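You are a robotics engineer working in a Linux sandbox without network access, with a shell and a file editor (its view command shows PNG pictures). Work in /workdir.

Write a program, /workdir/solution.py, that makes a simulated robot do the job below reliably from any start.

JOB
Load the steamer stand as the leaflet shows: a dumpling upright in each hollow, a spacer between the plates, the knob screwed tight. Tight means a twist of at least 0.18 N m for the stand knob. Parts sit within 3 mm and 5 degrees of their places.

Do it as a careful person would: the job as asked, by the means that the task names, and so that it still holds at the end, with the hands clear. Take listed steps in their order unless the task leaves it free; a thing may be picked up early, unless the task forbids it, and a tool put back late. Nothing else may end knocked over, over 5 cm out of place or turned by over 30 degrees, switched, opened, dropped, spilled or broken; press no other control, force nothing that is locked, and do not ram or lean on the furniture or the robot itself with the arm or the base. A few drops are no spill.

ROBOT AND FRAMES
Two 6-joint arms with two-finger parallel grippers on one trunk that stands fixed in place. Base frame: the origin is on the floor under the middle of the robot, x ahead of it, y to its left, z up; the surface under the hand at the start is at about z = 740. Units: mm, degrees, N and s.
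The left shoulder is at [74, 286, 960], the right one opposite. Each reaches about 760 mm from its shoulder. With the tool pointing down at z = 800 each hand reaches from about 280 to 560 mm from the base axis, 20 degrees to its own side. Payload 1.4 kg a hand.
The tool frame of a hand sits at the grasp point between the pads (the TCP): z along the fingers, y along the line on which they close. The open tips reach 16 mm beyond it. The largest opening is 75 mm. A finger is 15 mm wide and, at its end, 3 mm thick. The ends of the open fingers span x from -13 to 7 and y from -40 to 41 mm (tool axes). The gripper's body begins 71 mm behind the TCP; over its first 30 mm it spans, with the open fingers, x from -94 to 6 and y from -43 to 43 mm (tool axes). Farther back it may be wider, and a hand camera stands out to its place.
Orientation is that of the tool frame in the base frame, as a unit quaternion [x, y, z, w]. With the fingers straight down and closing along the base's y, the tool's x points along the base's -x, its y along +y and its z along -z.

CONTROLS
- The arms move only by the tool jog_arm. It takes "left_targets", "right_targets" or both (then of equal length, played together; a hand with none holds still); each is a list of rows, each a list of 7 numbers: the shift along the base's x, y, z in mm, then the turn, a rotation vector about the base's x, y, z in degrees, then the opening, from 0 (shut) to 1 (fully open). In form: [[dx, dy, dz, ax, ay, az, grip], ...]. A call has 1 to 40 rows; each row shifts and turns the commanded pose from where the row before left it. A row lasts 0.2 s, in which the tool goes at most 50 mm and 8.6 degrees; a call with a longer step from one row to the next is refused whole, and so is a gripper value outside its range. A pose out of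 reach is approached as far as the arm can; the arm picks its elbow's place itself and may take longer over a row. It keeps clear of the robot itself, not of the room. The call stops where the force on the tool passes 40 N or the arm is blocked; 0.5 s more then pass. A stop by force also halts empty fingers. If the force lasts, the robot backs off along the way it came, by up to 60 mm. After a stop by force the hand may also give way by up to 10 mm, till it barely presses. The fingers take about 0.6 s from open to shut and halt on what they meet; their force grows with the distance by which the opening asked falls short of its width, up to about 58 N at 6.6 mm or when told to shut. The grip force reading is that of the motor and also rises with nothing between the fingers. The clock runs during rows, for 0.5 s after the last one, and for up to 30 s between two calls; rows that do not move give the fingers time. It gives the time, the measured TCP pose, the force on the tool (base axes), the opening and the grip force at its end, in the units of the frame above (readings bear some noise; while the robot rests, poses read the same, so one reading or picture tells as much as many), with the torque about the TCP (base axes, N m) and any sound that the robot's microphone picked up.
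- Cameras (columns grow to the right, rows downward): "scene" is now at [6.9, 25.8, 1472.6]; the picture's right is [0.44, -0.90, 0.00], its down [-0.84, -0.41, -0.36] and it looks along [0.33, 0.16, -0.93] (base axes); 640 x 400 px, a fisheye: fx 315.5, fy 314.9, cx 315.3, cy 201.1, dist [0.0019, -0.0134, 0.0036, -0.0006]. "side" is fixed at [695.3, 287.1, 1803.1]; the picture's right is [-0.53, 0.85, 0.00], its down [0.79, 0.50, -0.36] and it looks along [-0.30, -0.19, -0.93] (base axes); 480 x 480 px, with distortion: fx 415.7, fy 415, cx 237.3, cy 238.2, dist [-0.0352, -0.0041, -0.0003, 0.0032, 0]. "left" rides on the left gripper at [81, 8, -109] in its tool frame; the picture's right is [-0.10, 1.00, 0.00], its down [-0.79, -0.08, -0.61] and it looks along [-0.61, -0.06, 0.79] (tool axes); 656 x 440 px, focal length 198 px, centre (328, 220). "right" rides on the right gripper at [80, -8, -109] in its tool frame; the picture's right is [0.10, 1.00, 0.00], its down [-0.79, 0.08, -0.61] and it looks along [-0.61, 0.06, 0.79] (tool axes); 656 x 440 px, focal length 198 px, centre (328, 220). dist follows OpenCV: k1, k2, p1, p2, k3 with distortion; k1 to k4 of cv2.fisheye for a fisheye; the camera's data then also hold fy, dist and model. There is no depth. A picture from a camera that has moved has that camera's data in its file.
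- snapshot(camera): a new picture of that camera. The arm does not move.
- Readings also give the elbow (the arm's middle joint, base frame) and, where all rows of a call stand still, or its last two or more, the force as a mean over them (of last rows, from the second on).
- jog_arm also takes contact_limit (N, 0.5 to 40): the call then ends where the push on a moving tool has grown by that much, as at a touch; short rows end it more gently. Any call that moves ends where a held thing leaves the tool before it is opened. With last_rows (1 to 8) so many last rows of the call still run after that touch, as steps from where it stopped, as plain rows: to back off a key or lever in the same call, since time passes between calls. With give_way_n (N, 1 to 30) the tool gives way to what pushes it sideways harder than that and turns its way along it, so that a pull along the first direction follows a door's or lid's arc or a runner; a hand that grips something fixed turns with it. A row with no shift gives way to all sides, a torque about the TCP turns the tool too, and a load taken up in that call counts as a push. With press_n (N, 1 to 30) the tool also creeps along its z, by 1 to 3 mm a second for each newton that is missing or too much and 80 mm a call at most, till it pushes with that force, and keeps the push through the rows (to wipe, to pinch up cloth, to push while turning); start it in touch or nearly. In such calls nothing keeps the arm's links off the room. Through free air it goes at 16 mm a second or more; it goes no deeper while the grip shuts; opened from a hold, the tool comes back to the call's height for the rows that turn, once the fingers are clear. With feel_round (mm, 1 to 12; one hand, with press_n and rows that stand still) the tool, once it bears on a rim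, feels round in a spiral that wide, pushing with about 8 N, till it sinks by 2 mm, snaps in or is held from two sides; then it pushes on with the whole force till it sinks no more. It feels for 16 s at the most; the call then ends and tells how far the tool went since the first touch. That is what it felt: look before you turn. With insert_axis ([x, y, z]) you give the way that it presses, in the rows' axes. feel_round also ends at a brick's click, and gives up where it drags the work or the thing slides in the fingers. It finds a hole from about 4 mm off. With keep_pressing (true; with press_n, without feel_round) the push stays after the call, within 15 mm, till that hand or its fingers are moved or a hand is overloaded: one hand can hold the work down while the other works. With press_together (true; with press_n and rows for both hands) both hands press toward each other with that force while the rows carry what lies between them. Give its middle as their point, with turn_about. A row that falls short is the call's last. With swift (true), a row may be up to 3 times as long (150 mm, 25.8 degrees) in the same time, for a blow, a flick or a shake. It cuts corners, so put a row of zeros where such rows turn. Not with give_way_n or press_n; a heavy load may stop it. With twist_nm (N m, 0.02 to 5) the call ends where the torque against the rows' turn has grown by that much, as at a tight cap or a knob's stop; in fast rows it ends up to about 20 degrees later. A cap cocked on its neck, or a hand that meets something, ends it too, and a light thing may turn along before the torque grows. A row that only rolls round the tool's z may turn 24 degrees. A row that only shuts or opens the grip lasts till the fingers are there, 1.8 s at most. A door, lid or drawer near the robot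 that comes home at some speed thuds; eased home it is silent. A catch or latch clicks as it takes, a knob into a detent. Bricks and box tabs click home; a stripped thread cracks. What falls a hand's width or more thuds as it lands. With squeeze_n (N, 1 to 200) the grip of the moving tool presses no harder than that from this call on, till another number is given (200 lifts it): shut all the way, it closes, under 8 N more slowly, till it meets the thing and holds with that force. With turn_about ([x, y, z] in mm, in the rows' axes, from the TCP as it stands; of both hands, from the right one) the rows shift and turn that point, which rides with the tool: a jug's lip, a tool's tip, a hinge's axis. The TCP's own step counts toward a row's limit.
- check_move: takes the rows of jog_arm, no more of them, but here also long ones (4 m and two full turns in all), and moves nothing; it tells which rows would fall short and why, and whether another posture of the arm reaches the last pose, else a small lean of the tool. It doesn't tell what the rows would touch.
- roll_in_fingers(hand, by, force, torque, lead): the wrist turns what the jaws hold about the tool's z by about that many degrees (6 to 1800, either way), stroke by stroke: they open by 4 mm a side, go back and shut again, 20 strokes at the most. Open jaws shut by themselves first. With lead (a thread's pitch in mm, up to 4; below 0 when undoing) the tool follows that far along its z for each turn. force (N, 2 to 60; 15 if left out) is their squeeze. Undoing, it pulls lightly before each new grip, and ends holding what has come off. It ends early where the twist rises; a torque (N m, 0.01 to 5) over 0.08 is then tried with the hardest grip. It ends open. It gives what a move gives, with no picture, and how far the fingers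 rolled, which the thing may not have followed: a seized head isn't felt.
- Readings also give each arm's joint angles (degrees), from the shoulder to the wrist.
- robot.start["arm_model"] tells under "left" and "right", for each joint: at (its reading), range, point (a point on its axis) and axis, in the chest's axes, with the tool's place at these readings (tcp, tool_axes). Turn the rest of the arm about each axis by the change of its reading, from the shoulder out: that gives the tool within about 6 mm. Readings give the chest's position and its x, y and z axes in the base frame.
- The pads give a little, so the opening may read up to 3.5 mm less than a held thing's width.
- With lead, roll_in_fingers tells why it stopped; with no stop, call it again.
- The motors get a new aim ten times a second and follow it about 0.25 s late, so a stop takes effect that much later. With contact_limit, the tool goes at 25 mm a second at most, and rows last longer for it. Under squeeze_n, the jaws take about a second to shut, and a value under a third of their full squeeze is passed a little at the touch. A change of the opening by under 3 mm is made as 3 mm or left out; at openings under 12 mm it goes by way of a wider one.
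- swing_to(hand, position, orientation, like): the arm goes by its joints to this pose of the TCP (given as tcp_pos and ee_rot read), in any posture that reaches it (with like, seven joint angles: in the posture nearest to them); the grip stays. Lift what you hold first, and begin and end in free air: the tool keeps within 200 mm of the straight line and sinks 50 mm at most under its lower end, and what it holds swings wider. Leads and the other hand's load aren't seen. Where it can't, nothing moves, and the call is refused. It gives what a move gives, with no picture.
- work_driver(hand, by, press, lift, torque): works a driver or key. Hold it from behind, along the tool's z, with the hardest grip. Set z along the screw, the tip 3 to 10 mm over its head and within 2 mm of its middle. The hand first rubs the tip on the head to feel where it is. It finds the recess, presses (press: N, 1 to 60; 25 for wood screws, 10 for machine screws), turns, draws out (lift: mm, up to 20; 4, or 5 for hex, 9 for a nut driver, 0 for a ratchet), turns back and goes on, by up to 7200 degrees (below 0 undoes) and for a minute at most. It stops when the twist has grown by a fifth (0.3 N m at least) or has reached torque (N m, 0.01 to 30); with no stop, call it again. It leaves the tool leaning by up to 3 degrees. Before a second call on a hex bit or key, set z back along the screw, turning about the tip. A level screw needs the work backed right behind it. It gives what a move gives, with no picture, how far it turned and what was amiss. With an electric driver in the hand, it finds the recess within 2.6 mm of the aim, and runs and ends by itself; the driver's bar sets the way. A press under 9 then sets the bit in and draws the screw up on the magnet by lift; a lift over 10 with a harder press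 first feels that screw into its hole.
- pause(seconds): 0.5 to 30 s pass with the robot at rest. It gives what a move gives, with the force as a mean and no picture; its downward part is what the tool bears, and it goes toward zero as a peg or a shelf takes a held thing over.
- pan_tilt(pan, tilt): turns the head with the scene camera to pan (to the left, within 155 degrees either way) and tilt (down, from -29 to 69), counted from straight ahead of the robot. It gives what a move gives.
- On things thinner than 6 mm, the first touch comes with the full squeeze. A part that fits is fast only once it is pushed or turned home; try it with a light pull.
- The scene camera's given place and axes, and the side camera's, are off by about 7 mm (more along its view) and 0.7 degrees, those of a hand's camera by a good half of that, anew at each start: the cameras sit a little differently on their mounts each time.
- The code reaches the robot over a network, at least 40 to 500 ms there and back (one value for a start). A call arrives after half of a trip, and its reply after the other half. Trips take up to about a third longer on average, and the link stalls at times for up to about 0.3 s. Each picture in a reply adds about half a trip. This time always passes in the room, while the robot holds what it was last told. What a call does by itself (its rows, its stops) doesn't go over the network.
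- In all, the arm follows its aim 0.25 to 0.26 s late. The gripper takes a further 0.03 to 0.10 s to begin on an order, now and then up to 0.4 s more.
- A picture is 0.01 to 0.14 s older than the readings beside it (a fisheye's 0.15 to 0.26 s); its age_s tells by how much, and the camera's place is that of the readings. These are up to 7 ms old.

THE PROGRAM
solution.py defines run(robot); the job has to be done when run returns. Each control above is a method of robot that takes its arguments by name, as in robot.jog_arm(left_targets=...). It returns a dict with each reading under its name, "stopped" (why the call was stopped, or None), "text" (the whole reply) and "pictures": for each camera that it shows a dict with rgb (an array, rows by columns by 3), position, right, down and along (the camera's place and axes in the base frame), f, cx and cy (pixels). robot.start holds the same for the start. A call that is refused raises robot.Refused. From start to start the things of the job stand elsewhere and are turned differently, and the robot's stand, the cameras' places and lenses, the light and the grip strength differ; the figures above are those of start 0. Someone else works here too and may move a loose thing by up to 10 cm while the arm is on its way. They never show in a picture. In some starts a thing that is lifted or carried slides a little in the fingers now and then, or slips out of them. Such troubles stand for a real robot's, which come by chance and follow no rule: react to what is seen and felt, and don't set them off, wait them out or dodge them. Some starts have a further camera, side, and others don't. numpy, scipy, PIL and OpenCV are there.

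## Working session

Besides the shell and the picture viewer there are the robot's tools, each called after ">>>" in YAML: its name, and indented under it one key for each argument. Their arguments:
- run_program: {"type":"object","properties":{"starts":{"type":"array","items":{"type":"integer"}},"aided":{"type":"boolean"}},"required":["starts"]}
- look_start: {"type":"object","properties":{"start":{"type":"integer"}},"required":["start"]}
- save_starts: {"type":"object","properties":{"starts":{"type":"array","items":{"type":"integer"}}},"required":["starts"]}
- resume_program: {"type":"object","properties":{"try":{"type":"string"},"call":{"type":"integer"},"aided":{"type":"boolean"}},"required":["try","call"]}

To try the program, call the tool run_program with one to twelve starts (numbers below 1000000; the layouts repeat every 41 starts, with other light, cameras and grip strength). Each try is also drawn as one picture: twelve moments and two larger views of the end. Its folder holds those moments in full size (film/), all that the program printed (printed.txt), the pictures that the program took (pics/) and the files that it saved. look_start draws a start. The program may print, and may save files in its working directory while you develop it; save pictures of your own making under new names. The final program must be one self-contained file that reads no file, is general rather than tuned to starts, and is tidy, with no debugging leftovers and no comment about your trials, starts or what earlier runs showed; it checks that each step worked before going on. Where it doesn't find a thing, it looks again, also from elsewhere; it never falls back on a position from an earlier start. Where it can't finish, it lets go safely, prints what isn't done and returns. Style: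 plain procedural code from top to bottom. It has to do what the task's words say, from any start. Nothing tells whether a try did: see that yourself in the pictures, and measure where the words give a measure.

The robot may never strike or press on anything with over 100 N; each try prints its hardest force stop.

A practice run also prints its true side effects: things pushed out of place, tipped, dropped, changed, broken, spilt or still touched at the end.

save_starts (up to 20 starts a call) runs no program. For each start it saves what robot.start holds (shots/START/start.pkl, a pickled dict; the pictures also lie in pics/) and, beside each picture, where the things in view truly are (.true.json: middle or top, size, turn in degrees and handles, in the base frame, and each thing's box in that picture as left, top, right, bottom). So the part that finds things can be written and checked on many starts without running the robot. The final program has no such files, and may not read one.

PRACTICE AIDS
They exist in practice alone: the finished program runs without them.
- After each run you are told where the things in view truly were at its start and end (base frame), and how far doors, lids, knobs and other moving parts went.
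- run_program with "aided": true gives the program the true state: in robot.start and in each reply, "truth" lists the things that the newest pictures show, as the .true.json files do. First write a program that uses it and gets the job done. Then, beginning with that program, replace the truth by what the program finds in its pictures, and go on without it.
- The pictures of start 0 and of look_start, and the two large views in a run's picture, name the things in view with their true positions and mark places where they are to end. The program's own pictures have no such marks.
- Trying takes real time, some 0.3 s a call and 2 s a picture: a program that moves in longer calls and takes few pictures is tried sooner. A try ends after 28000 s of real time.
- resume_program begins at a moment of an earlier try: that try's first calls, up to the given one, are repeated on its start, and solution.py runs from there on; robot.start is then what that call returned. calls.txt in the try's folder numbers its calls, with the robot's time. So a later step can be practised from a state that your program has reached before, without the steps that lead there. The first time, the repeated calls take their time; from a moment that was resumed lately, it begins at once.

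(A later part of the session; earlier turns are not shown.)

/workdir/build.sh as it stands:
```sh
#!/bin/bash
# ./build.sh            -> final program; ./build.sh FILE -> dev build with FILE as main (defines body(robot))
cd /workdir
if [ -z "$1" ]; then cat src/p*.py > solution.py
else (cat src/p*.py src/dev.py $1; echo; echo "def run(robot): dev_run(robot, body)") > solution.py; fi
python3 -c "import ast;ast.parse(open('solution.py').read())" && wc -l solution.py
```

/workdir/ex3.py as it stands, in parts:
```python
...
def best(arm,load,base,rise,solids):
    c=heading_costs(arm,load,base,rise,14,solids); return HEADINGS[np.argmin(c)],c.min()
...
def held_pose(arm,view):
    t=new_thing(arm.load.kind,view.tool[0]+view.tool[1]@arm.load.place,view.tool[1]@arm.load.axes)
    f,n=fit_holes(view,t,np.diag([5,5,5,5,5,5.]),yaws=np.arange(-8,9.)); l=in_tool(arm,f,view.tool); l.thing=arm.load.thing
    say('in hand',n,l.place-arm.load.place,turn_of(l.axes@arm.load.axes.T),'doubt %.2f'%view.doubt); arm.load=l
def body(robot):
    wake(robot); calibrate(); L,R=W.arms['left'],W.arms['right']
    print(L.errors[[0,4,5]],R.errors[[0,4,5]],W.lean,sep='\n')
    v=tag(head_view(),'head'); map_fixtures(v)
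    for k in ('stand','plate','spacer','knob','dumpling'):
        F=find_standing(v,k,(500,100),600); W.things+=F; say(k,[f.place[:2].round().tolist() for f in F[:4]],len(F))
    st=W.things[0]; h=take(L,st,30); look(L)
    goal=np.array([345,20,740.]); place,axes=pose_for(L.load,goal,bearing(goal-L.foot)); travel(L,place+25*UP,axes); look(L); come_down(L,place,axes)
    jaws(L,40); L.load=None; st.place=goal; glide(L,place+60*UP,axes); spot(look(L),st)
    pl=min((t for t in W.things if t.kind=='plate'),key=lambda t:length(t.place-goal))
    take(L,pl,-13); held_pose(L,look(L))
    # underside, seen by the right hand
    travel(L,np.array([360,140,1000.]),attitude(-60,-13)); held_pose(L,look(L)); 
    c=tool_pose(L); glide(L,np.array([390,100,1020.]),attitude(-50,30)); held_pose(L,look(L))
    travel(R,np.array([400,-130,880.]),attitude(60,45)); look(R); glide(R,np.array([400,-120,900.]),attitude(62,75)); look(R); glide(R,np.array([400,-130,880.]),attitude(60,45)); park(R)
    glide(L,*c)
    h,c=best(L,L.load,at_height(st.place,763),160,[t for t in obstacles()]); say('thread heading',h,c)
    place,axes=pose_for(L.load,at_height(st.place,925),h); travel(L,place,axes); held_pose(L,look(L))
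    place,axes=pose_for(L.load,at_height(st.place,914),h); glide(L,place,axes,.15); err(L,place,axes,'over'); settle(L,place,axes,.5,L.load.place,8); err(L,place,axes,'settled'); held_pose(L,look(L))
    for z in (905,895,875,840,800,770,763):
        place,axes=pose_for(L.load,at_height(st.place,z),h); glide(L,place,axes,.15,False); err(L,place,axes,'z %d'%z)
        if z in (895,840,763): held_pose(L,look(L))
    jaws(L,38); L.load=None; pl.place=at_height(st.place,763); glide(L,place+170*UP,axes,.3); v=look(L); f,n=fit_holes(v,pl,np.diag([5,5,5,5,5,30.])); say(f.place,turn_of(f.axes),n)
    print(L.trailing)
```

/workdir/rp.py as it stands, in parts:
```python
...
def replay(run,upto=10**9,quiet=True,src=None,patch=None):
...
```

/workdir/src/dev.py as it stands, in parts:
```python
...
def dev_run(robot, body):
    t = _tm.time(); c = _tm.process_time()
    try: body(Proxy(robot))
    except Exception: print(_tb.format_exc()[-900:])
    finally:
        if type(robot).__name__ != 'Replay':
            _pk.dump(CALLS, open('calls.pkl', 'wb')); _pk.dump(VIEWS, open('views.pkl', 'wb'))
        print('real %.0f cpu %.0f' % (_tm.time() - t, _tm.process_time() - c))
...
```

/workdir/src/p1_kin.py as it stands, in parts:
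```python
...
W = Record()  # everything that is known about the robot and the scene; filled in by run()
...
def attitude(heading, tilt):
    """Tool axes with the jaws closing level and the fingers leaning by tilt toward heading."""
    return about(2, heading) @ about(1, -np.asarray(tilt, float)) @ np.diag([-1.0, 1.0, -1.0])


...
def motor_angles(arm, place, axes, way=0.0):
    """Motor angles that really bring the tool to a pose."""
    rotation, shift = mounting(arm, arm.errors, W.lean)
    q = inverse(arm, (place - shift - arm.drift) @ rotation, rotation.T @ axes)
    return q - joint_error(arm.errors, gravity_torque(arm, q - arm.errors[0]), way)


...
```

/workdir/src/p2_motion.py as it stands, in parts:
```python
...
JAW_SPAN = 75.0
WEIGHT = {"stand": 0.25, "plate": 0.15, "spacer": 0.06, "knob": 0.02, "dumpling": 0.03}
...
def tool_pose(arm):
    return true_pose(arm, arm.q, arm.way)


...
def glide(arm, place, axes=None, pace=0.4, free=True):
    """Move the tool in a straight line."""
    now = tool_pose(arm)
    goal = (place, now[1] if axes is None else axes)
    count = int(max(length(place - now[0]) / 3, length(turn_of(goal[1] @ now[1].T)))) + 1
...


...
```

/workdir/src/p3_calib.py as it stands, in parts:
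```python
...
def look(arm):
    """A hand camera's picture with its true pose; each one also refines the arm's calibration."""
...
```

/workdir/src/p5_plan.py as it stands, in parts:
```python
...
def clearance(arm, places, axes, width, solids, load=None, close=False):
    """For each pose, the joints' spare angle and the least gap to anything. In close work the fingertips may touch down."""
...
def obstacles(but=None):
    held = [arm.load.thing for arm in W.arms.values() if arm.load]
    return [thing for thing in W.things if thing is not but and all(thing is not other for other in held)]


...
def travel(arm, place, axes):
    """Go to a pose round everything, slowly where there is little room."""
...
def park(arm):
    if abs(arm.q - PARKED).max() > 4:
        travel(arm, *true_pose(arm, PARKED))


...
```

>>> run_program:
  starts: [0]
  aided: true

```text
start 0: the program ran to its end; ended at 162 s after 76 calls; force stops 0; side effects: steam plate is still touched; picture: runs/011_start0/film.png
truly, at the start (base frame, mm): steamer stand middle [475.0, 20.0, 824.0], turned 41.0 degrees; steamer plate middle [346.0, 215.0, 754.0], turned -90.0 degrees; rice dumpling middle [315.0, -153.0, 764.0], turned -86.0 degrees; rice dumpling middle [319.0, -221.0, 764.0], turned -49.0 degrees; rice dumpling middle [324.0, -288.0, 764.0], turned -12.0 degrees; rice dumpling middle [328.0, -356.0, 764.0], turned 25.0 degrees; brass spacer middle [636.0, -52.0, 752.0], turned -112.0 degrees; steamer plate middle [382.0, 470.0, 754.0], turned -95.0 degrees; rice dumpling middle [382.0, -148.0, 764.0], turned -49.0 degrees; rice dumpling middle [387.0, -216.0, 764.0], turned -12.0 degrees; rice dumpling middle [392.0, -284.0, 764.0], turned 25.0 degrees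; rice dumpling middle [396.0, -352.0, 764.0], turned 62.0 degrees; brass spacer middle [605.0, -131.0, 752.0], turned -62.0 degrees; steamer plate middle [518.0, 315.0, 754.0], turned -50.0 degrees; rice dumpling middle [450.0, -144.0, 764.0], turned -12.0 degrees; rice dumpling middle [455.0, -211.0, 764.0], turned 25.0 degrees
truly, at the end (base frame, mm): steamer stand middle [343.0, 16.0, 824.0], turned 27.0 degrees; steamer plate middle [346.0, 216.0, 782.0], turned -90.0 degrees; rice dumpling middle [315.0, -153.0, 764.0], turned -86.0 degrees; rice dumpling middle [319.0, -221.0, 764.0], turned -49.0 degrees; rice dumpling middle [324.0, -288.0, 764.0], turned -12.0 degrees; rice dumpling middle [328.0, -356.0, 764.0], turned 25.0 degrees; brass spacer middle [636.0, -52.0, 752.0], turned -112.0 degrees; steamer plate middle [382.0, 470.0, 754.0], turned -95.0 degrees; rice dumpling middle [382.0, -148.0, 764.0], turned -49.0 degrees; rice dumpling middle [387.0, -216.0, 764.0], turned -12.0 degrees; rice dumpling middle [392.0, -284.0, 764.0], turned 25.0 degrees; rice dumpling middle [396.0, -352.0, 764.0], turned 62.0 degrees; brass spacer middle [605.0, -131.0, 752.0], turned -62.0 degrees; steamer plate middle [518.0, 315.0, 754.0], turned -50.0 degrees; rice dumpling middle [450.0, -144.0, 764.0], turned -12.0 degrees; rice dumpling middle [455.0, -211.0, 764.0], turned 25.0 degrees
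49  23.72 740.  ] [ 0.97 -0.03  0.  ] 0.60 0.98 0 doubt 0.31
[47 122s] pre [-1.84  0.23 -1.54] [0.16 0.64 0.23] F [0.7 0.3 0.8]
[48 124s] down [ 0.29 -0.29 -0.04] [ 0.14  0.17 -0.03] F [0.5 0.  0.7]
[48 124s] settled [ 0.29 -0.29 -0.04] [ 0.14  0.17 -0.03] F [0.5 0.  0.7]
[50 127s] width 7.1
[52 129s] gripped {'left_contact_force': [0.2, 0.7, 4.2], 'left_mean force': [0.47, 0.14, 4.48], 'left_torque': [-0.04, 0.25, -0.03], 'left_width': 7.1, 'left_finger_force': 41.5}
[53 131s] lifted [-2.69  1.14 -0.21] [ 0.21  0.62 -0.02] F [ 0.2  0.3 -3.2]
[54 133s] lifted {'left_contact_force': [0.4, 0.0, -3.2], 'left_mean force': [0.15, 0.11, -3.33], 'left_torque': [-0.01, -0.01, 0.0], 'left_width': 7.1, 'left_finger_force': 41.4}
[58 138s] pre [-0.57  0.96 -1.1 ] [-0.02  0.16  0.08] F [ 0.6 -1.1 -2.7]
[59 139s] down [-0.91  0.44  0.96] [-0.12 -0.03  0.03] F [ 0.2  0.1 -2.1]
[61 141s] settled [-0.59  0.36 -0.14] [-0.12 -0.03  0.03] F [-0.8  1.5  1. ]
[64 144s] spot stand [343.77  20.11 740.  ] [-1.23  0.11  0.  ] 0.53 0.98 0 doubt 0.22
[65 146s] heading -20.0 3.9430887377044326
[66 149s] hover [-1.56 -0.23 -1.54] [0.02 0.23 0.23] F [-1.   1.1 -0.5]
[67 149s] spot plate [346.26 218.85 740.  ] [1.44 0.62 0.  ] 0.82 1.00 19 doubt 0.11
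[68 152s] pre [-0.63  0.3   0.19] [-0.04  0.   -0.26] F [ 0.5 -0.2  1.3]
[69 154s] down [0.09 0.48 0.16] [-0.18 -0.21 -0.06] F [ 1.  -0.2  0.4]
[69 154s] settled [0.09 0.48 0.16] [-0.18 -0.21 -0.06] F [ 1.  -0.2  0.4]
[71 157s] width 21.8
[73 159s] gripped {'left_contact_force': [1.4, -2.2, 3.8], 'left_mean force': [1.03, -1.01, 4.01], 'left_torque': [0.05, -0.03, -0.05], 'left_width': 21.8, 'left_finger_force': 34.7}
[74 161s] lifted [-1.    1.    2.19] [0.25 0.14 0.  ] F [ 0.4 -0.2 -2.7]
[75 162s] lifted {'left_contact_force': [0.0, -0.4, -2.6], 'left_mean force': [0.2, -0.07, -2.3], 'left_torque': [-0.01, -0.03, 0.03], 'left_width': 21.8, 'left_finger_force': 34.8}
[76 162s] in hand 18 [0.15 0.34 0.54] [ 0.08  0.15 -0.16] doubt 0.09
Traceback (most recent call last):
  File "solution.py", line 1187, in dev_run
    try: body(Proxy(robot))
         ~~~~^^^^^^^^^^^^^^
  File "solution.py", line 1235, in body
    travel(L,np.array([360,140,1000.]),attitude(-60,-13)); held_pose(L,look(L));
    ~~~~~~^^^^^^^^^^^^^^^^^^^^^^^^^^^^^^^^^^^^^^^^^^^^^^^
  File "solution.py", line 1087, in travel
    raise Trouble(f"no way for the {arm.name} arm to {np.round(place)}")
<run_path>.Trouble: no way for the left arm to [ 360.  140. 1000.]

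real 88 cpu 32
```

```bash
cd /workdir && sed -i 's/"stand": 0.25, "plate": 0.15/"stand": 0.33, "plate": 0.22/' src/p2_motion.py && python3 - <<'E'
s=open('/workdir/ex3.py').read()
a=s.index("    travel(L,np.array([360,140,1000.])"); b=s.index("    h,c=best(L,L.load")
s=s[:a]+'''    travel(L,np.array([370,200,900.]),attitude(-60,-13)); held_pose(L,look(L))
    c=tool_pose(L); glide(L,np.array([440,170,980.]),attitude(-55,40)); held_pose(L,look(L))
    travel(R,np.array([500,-80,900.]),attitude(85,45)); look(R); glide(R,np.array([520,-10,900.]),attitude(90,70)); look(R); glide(R,np.array([500,-80,900.]),attitude(85,45)); park(R)
    glide(L,*c)
'''+s[b:]
open('/workdir/ex3.py','w').write(s)
E
cat > g2.py <<'E'
from rp import *
G=replay('011'); globals().update({k:v for k,v in G.items() if k!='__name__'}); L,R=W.arms.values()
for a,p,h,t in [(L,[370,200,900],-60,-13),(L,[440,170,980],-55,40),(R,[500,-80,900],85,45),(R,[520,-10,900],90,70)]:
    print(clearance(a,np.array([p],float),attitude(h,t)[None],30,obstacles(),a.load),motor_angles(a,np.array(p,float),attitude(h,t)))
E
python3 g2.py; head -12 runs/011*/printed.txt; ./build.sh ex3.py
```

```text
(array([9.76]), array([45.])) [ 24.45  34.71  81.62  78.24  95.67 -31.86]
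(array([44.88]), array([45.])) [ 10.66  11.26  97.82  43.12  61.95 -33.37]
(array([45.52]), array([45.])) [ 16.58  33.81  83.3   39.23  47.52 -58.92]
(array([23.]), array([45.])) [ 17.4   40.36  87.55   8.51  25.   -45.16]
[[  0.44   0.17   0.03  -3.16   1.11  -2.72]
 [ -5.8    0.86  -0.04   0.18   0.01   0.02]
 [-14.58   0.7   -0.56   0.15   0.05   0.  ]]
[[ 0.14  0.5   0.49  2.75  0.9  -1.49]
 [-2.39  0.56  8.35 -0.19 -0.05 -0.04]
 [14.    7.42 -1.52 -0.15 -0.06  0.  ]]
[ 0.1  -1.21 -1.17]
[43 110s] stand [[475.0, 24.0]] 1
[43 110s] plate [[379.0, 473.0], [517.0, 319.0], [345.0, 218.0]] 3
[43 110s] spacer [[639.0, -48.0], [607.0, -127.0]] 2
[43 110s] knob [[629.0, -273.0]] 1
[43 110s] dumpling [[384.0, -145.0], [316.0, -150.0], [321.0, -218.0], [389.0, -213.0]] 12
1248 solution.py
```

```bash
cd /workdir && ls && wc -l src/*.py ex3.py && cat build.sh
```

```text
aik.py
ba0.py
build.sh
devlib.py
ex1.py
ex2.py
ex3.py
fit0.py
fit1.py
fr0.py
fr1.py
fr2.py
g1.py
g2.py
g3.py
kin.py
lst.py
o0.txt
pics
rp.py
runs
shots
show.py
sight9.pkl
slam0.py
solution.py
src
start0
t1.py
v
vw.py
   47 src/dev.py
  192 src/p1_kin.py
  188 src/p2_motion.py
  308 src/p3_calib.py
  279 src/p4_things.py
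  182 src/p5_plan.py
   50 ex3.py
 1246 total
#!/bin/bash
# ./build.sh            -> final program; ./build.sh FILE -> dev build with FILE as main (defines body(robot))
cd /workdir
if [ -z "$1" ]; then cat src/p*.py > solution.py
else (cat src/p*.py src/dev.py $1; echo; echo "def run(robot): dev_run(robot, body)") > solution.py; fi
python3 -c "import ast;ast.parse(open('solution.py').read())" && wc -l solution.py
```

```bash
cd /workdir && cat src/p1_kin.py src/p2_motion.py
```

```text
"""Load the dumpling steamer: plate, four dumplings, spacer, ... and the knob on top.

The joint readings are several degrees off, so the program first calibrates both arms against the
mottled table top, and works in the table's frame from then on. Lengths are mm, angles degrees.
"""
from types import SimpleNamespace as Record

import cv2
import numpy as np
from scipy.ndimage import map_coordinates, minimum_filter1d
from scipy.optimize import least_squares
from scipy.sparse.csgraph import dijkstra
from scipy.spatial import cKDTree
from scipy.spatial.transform import Rotation

TABLE = 740.0
UP = np.array([0.0, 0.0, 1.0])
HANDS = ("left", "right")
W = Record()  # everything that is known about the robot and the scene; filled in by run()


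class Trouble(Exception):
    """A step did not work out."""


# ---------------------------------------------------------------- geometry

def turn(vector):
    """Rotation matrices for rotation vectors."""
    return Rotation.from_rotvec(np.radians(vector)).as_matrix()


def turn_of(matrix):
    """Rotation vectors for rotation matrices."""
    return np.degrees(Rotation.from_matrix(matrix).as_rotvec())


def about(axis, angle):
    """Rotation matrices about the x, y or z axis (0, 1, 2), for any array of angles."""
    angle = np.radians(angle)
    i, j = (axis + 1) % 3, (axis + 2) % 3
    m = np.zeros(np.shape(angle) + (3, 3))
    m[..., axis, axis] = 1
    m[..., i, i] = m[..., j, j] = np.cos(angle)
    m[..., j, i] = np.sin(angle)
    m[..., i, j] = -np.sin(angle)
    return m


def length(v):
    return np.linalg.norm(v, axis=-1)


def unit(v):
    return v / np.maximum(length(v), 1e-9)[..., None]


def wrap(angle, period=360.0):
    return (angle + period / 2) % period - period / 2


def bearing(v):
    return np.degrees(np.arctan2(v[..., 1], v[..., 0]))


def toward(angle):
    """Level unit vectors for bearings."""
    return about(2, angle)[..., 0]


def at_height(p, z):
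    return np.array([p[0], p[1], z], float)


def attitude(heading, tilt):
    """Tool axes with the jaws closing level and the fingers leaning by tilt toward heading."""
    return about(2, heading) @ about(1, -np.asarray(tilt, float)) @ np.diag([-1.0, 1.0, -1.0])


def upright(axis):
    """The smallest rotation that sets this axis vertical."""
    normal = np.cross(axis, UP)
    return turn(unit(normal) * np.degrees(np.arctan2(length(normal), axis[2])))


# ---------------------------------------------------------------- the arms' kinematics

JOINTS = [0, 1, 3, 4, 5, 6]  # the six real joints among the seven readings
LEVEL_TOOL = np.array([[0.0, 0, 1], [0, 1, 0], [-1, 0, 0]])
WRIST_TO_TCP = np.array([44.05, 0.0, 166.35])
SHOULDER_OUT, UPPER_ARM, FOREARM, ELBOW_DROP, WRIST_LINK = 20.0, 264.0, 245.0, 60.0, 74.0

# How far each joint trails its command, as (expected value, spread): by friction, by friction per
# N m, by a steady offset, per N m of the arm's weight and per N m of a held weight.
TRAILING = np.array([
    [0.3, 0.2, 0.3, 0.45, 0.58, 0.58], [0.08, 0.1, 0.1, 0.12, 0.1, 0.1],
    [0, 0.115, 0.09, 0.4, 0, 0], [0, 0.02, 0.02, 0.15, 0.2, 0],
    [0, 0, 0, 0, 0, 0], [0.08, 0.3, 0.3, 0.15, 0.1, 0.1],
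    [0, 0, 0, 0, 0, 0], [0, 0.04, 0.05, 0.3, 0.3, 0],
    [0, -0.7, -0.7, -3, -5, -5], [0, 0.3, 0.3, 2, 2, 2]]).reshape(5, 2, 6)

# Arm errors as (expected value, spread): joint zeros, sag per N m, play with the load, play with
# the motion, the camera's shift and turn on its mount, and the shift and lean of the arm's foot.
ERRORS = np.array([
    [0, 0, 0, 0, 0, 0], [0.6, 0.6, 0.8, 3.5, 2.0, 2.5],
    [0, 0.06, -0.05, 0.45, 0.1, 0], [0, 0.03, 0.06, 0.3, 0.3, 0],
    [0, 0, 0, 0.15, 0.05, 0], [0, 0, 0, 0.15, 0.08, 0.2],
    [-0.14, -0.07, -0.02, -0.03, -0.09, -0.05], [0.03, 0.03, 0.03, 0.03, 0.03, 0.03],
    [0, 0, 0, 0, 0, 0], [3.5, 3.5, 5.0, 0.35, 0.35, 0.35],
    [0, 0, 0, 0, 0, 0], [15, 10, 8, 0.1, 0.1, 0]]).reshape(6, 2, 6)
STAND_LEAN_SPREAD = np.array([1.0, 1.0, 6.0])  # the robot's lean about x and y, and its height


def forward(arm, q):
    """TCP, tool axes and the points elbow, wrist pitch and wrist centre for joint angles."""
    side = arm.side
    swing = about(2, -side * q[..., 0])
    fore = q[..., 1] + q[..., 2] - 90
    link = swing @ about(1, fore + q[..., 3])
    axes = link @ about(2, side * (q[..., 4] - 90)) @ about(0, -side * q[..., 5]) @ LEVEL_TOOL
    elbow = arm.foot + SHOULDER_OUT * swing[..., 0] + UPPER_ARM * (swing @ about(1, q[..., 1]))[..., 2]
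    pitch = elbow + swing @ about(1, fore) @ np.array([FOREARM, 0, ELBOW_DROP])
    wrist = pitch + WRIST_LINK * link[..., 0]
    return wrist + axes @ WRIST_TO_TCP, axes, (elbow, pitch, wrist)


def inverse(arm, place, axes):
    """Joint angles for a tool pose; the elbow's angle comes out negative where it is too far."""
    wrist = place - axes @ WRIST_TO_TCP - arm.foot
    swing = bearing(wrist)
    m = about(2, -swing) @ axes @ LEVEL_TOOL.T
    pitch = np.arctan2(-m[..., 2, 0], m[..., 0, 0])
    out = length(wrist[..., :2]) - SHOULDER_OUT - WRIST_LINK * np.cos(pitch)
    rise = wrist[..., 2] + WRIST_LINK * np.sin(pitch)
    fore = np.hypot(FOREARM, ELBOW_DROP)
    cosine = (out ** 2 + rise ** 2 - UPPER_ARM ** 2 - fore ** 2) / (2 * UPPER_ARM * fore)
    bend = np.arccos(np.clip(cosine, -1, 1))
    q2 = np.degrees(np.arctan2(out, rise) - np.arctan2(fore * np.sin(bend), UPPER_ARM + fore * np.cos(bend)))
    q3 = np.degrees(bend + np.arctan2(ELBOW_DROP, FOREARM))
    q4 = np.degrees(pitch) - q2 - q3 + 90
    q5 = 90 + arm.side * np.degrees(np.arcsin(np.clip(m[..., 1, 0], -1, 1)))
    q6 = -arm.side * np.degrees(np.arctan2(-m[..., 1, 2], m[..., 1, 1]))
    q3 = np.where(cosine > 1, -100 * (cosine - 1), q3)
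    return np.stack([-arm.side * swing, q2, q3, q4, q5, q6], -1)


def gravity_torque(arm, q, held=None):
    """Rough torque about each joint, in N m, of the arm's own weight or else of so many kg held."""
    place, axes, (elbow, pitch, wrist) = forward(arm, q)
    swing = about(2, -arm.side * q[..., 0])
    shoulder = arm.foot + SHOULDER_OUT * swing[..., 0]
    across = swing[..., 1]
    masses = [(1.3, (shoulder + elbow) / 2), (1.0, (elbow + pitch) / 2), (0.45, wrist),
              (0.4, place + axes @ [-44, 0, -190]), (0.7, place + axes @ [-42, 0, -100])]
    if held is not None:
        masses = [(0, place)] * 4 + [(held, place)]
    pivots = [(shoulder, across), (elbow, across), (pitch, across),
              (wrist, arm.side * np.cross(unit(wrist - pitch), across)), (wrist, -arm.side * axes[..., 2])]
    torques = [np.zeros(q.shape[:-1])]
    for n, (point, axis) in enumerate(pivots):
        moment = sum(kg * np.cross(middle - point, -9.81e-3 * UP) for kg, middle in masses[n:])
        torques.append((moment * axis).sum(-1))
    return np.stack(torques, -1)


def joint_error(errors, torque, way):
    return errors[0] + errors[1] * torque + errors[2] * np.tanh(torque / 0.03) + errors[3] * way


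def mounting(arm, errors, lean):
    """Rotation and shift that carry the arm's nominal frame into the table's."""
    rotation = turn(errors[5, 3:] + [lean[0], lean[1], 0])
    return rotation, arm.foot - rotation @ arm.foot + errors[5, :3] + [0, 0, lean[2] + np.radians(lean[0]) * arm.foot[1]]


def true_pose(arm, q, way=0.0):
    """Where the tool really is at these motor angles, reached moving this way."""
    place, axes, _ = forward(arm, q + joint_error(arm.errors, gravity_torque(arm, q), way))
    rotation, shift = mounting(arm, arm.errors, W.lean)
    return place @ rotation.T + shift + arm.drift, rotation @ axes


def motor_angles(arm, place, axes, way=0.0):
    """Motor angles that really bring the tool to a pose."""
    rotation, shift = mounting(arm, arm.errors, W.lean)
    q = inverse(arm, (place - shift - arm.drift) @ rotation, rotation.T @ axes)
    return q - joint_error(arm.errors, gravity_torque(arm, q - arm.errors[0]), way)


def spare_angle(arm, q):
    """How far the joints are from the nearest end of their range; a stretched elbow counts as one."""
    return np.minimum(q - arm.low, arm.high - q).min(-1)


# ---------------------------------------------------------------- moving

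JAW_SPAN = 75.0
WEIGHT = {"stand": 0.33, "plate": 0.22, "spacer": 0.06, "knob": 0.02, "dumpling": 0.03}
PARKED = np.array([-60.0, -15, 100, 65, 90, 0])


def new_arm(name, start):
    side = 1 if name == "left" else -1
    model = start["arm_model"][name]
    low, high = np.array(model["range"], float)[JOINTS].T
    low[2] = 18.0
    arm = Record(name=name, side=side, low=low, high=high, errors=ERRORS[:, 0].copy(),
                 foot=np.array([60.0, 300.0 * side, 960.0]), drift=np.zeros(3), way=np.zeros(6),
                 q=None, opening=JAW_SPAN, squeeze=200, load=None, trailing=TRAILING[:, 0].T.copy(),
                 trailing_doubt=TRAILING[:, 1].T[:, :, None] ** 2 * np.eye(5))
    read_arm(arm, start)
    arm.aim = arm.q.copy()
    picture = start["pictures"][name]
    place, axes, _ = forward(arm, arm.q)
    arm.lens = axes.T @ (np.array(picture["position"]) - place)
    arm.lens_axes = axes.T @ camera_axes(picture)
    return arm


def read_arm(arm, reply):
    axes = Rotation.from_quat(reply[arm.name + "_ee_rot"]).as_matrix()
    q = inverse(arm, np.array(reply[arm.name + "_tcp_pos"]), axes)
    if arm.q is not None:
        arm.way = np.clip(arm.way + (q - arm.q) / 0.15 * (abs(q - arm.q) > 0.12), -1, 1)
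    arm.q = q
    arm.width = reply[arm.name + "_width"]
    arm.force = np.array(reply[arm.name + "_contact_force"])
    arm.torque = np.array(reply[arm.name + "_torque"])


def tool_pose(arm):
    return true_pose(arm, arm.q, arm.way)


def send(arm, aims, **options):
    """Play a list of commanded joint angles as rows of jog_arm. Returns the last reply."""
    for first in range(0, len(aims), 40):
        chain = np.vstack([arm.aim, aims[first:first + 40]])
        places, axes, _ = forward(arm, chain)
        turns = turn_of(axes[1:] @ axes[:-1].transpose(0, 2, 1))
        rows = np.c_[np.diff(places, axis=0), turns, np.full(len(turns), arm.opening / JAW_SPAN)]
        reply = W.robot.jog_arm(**{arm.name + "_targets": rows.tolist()}, **options)
        arm.aim = chain[-1]
        for each in W.arms.values():
            read_arm(each, reply)
        if reply["stopped"] or "out of reach" in reply["text"]:
            take_over(arm)
            raise Trouble(f"the {arm.name} arm stopped short: {reply['stopped'] or 'out of reach'}")
    return reply


def take_over(arm):
    """After a stop the commanded pose is unknown; it is taken to be where the arm is."""
    arm.aim = arm.q.copy()


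def trailing_terms(arm, q, way):
    own, held = gravity_torque(arm, q), gravity_torque(arm, q, WEIGHT[arm.load.kind] if arm.load else 0)
    return np.stack([way + 0 * own, way * abs(own + held), 1 + 0 * own, own, held], -1)


def trailing(arm, q, way):
    """How far the command has to lead the joints while they move this way (-1 to 1)."""
    return (trailing_terms(arm, q, way) * arm.trailing).sum(-1)


def learn_trailing(arm, way):
    """Refine the model of the joints that have just moved (way is 0 for the others)."""
    terms = trailing_terms(arm, arm.q, way)
    for n in np.flatnonzero(way):
        gain = arm.trailing_doubt[n] @ terms[n]
        spread = gain @ terms[n] + 0.04
        surprise = arm.aim[n] - arm.q[n] - terms[n] @ arm.trailing[n]
        arm.trailing[n] += gain / spread * np.clip(surprise, -2 * spread ** 0.5, 2 * spread ** 0.5)
        arm.trailing_doubt[n] -= np.outer(gain, gain) / spread
        arm.trailing_doubt[n, 2, 2] += 0.0005


def follow(arm, path, pace=1.0, free=True):
    """Go along a dense path of motor angles, leading each joint by its friction."""
    path = np.vstack([arm.q, path])
    places, axes, _ = forward(arm, path)
    effort = np.maximum.reduce([length(np.diff(places, axis=0)) / 36,
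                                length(turn_of(axes[1:] @ axes[:-1].transpose(0, 2, 1))) / 5.5,
                                abs(np.diff(path, axis=0)).max(1) / 9])
    progress = np.r_[0, np.cumsum(effort / pace + 1e-6)]
    count = int(np.ceil(1.2 * progress[-1])) + 1
    eased = progress[-1] * np.interp(np.arange(1, count + 1) / count, [0, 0.1, 0.8, 1], [0, 0.06, 0.88, 1])
    goals = np.stack([np.interp(eased, progress, joint) for joint in path.T], 1)
    steps = np.diff(np.vstack([arm.q, goals]), axis=0)
    middle = trailing(arm, arm.q, 0)
    way = np.clip((arm.aim - arm.q - middle) / (trailing(arm, arm.q, 1) - middle), -1, 1)
    ways = []
    for step in steps:
        way = np.clip(way + step / 0.08, -1, 1)
        ways.append(way)
    aims = np.clip(goals + trailing(arm, goals, np.array(ways)), arm.low + 0.3, arm.high - 0.3)
    reply = send(arm, within_row_limits(arm, np.vstack([aims, aims[-1]])))
    if free:
        learn_trailing(arm, way * (way * steps[-3:].sum(0) > 0.7) * (abs(way) == 1))
    return reply


def within_row_limits(arm, aims):
    """Split the steps that are too long for one row."""
    chain = np.vstack([arm.aim, aims])
    places, axes, _ = forward(arm, chain)
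    parts = np.maximum(length(np.diff(places, axis=0)) / 46, length(turn_of(axes[1:] @ axes[:-1].transpose(0, 2, 1))) / 8)
    return np.vstack([np.linspace(a, b, int(n) + 2)[1:] for a, b, n in zip(chain, chain[1:], parts)])


def straight_line(start, goal, count):
    """Poses from one (place, axes) to another, the first left out."""
    share = np.arange(1, count + 1)[:, None] / count
    return start[0] + share * (goal[0] - start[0]), turn(share * turn_of(goal[1] @ start[1].T)) @ start[1]


def through(arm, places, axes):
    """Motor angles along a row of poses, with the gears' play on the side that each joint moves to."""
    plain = motor_angles(arm, places, axes)
    if spare_angle(arm, plain).min() < 0:
        raise Trouble(f"the {arm.name} arm cannot reach {np.round(places[-1])}")
    way, last, path = arm.way, motor_angles(arm, *tool_pose(arm)), []
    for q in plain:
        way = np.clip(way + (q - last) / 0.15, -1, 1)
        path.append(q - arm.errors[3] * way)
        last = q


def glide(arm, place, axes=None, pace=0.4, free=True):
    """Move the tool in a straight line."""
    now = tool_pose(arm)
    goal = (place, now[1] if axes is None else axes)
    count = int(max(length(place - now[0]) / 3, length(turn_of(goal[1] @ now[1].T)))) + 1
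    return follow(arm, through(arm, *straight_line(now, goal, count)), pace, free)


def settle(arm, place, axes, within=0.7, point=(0, 0, 0), rounds=5):
    """Nudge the joints till a point of the tool is where the pose puts it. Returns what is left."""
    point = np.array(point, float)
    for n in range(rounds + 1):
        now, now_axes = tool_pose(arm)
        miss = np.r_[place + axes @ point - now - now_axes @ point, turn_of(axes @ now_axes.T)]
        if n == rounds or (length(miss[:3]) < within and length(miss[3:]) < 0.9):
            return length(miss[:3])
        moved, moved_axes = true_pose(arm, arm.q + 0.1 * np.eye(6), arm.way)
        effect = 10 * np.c_[moved + moved_axes @ point - now - now_axes @ point, turn_of(moved_axes @ now_axes.T)].T
        weight = np.array([1, 1, 1, 0.8, 0.8, 0.8]) / within
        middle = trailing(arm, arm.q, 0)
        lag, friction = arm.aim - arm.q - middle, trailing(arm, arm.q, 1) - middle
        best = None
        for choice in range(1, 64):
            used = np.array([choice >> k & 1 for k in range(6)], bool)
            step = np.zeros(6)
            step[used] = np.linalg.lstsq(effect[:, used] * weight[:, None], miss * weight, rcond=None)[0]
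            reverses = step * lag < 0.5 * friction * abs(step)
            scatter = np.where(reverses, 0.15, 0.06) * used * length(effect.T * weight)
            cost = (((effect @ step - miss) * weight) ** 2).sum() + (scatter ** 2).sum()
            if best is None or cost < best[0]:
                best = (cost, step, reverses & used)
        _, step, reverses = best
        aim = np.where(reverses, arm.q + step + middle + friction * np.sign(step), arm.aim + step)
        send(arm, within_row_limits(arm, np.clip([aim], arm.low + 0.3, arm.high - 0.3)))


def jaws(arm, opening, squeeze=None):
    """Open the jaws to a width, or shut them (0) with a squeeze in N. Returns the width read."""
    arm.opening = opening
    options = {} if squeeze in (None, arm.squeeze) else {"squeeze_n": squeeze}
    arm.squeeze = options.get("squeeze_n", arm.squeeze)
    send(arm, [arm.aim] * 2, **options)
    for _ in range(4):
        before = arm.width
        if abs(before - opening) < 1.5:
            break
        send(arm, [arm.aim])
        if abs(arm.width - before) < 0.4:
            break
    return arm.width
```

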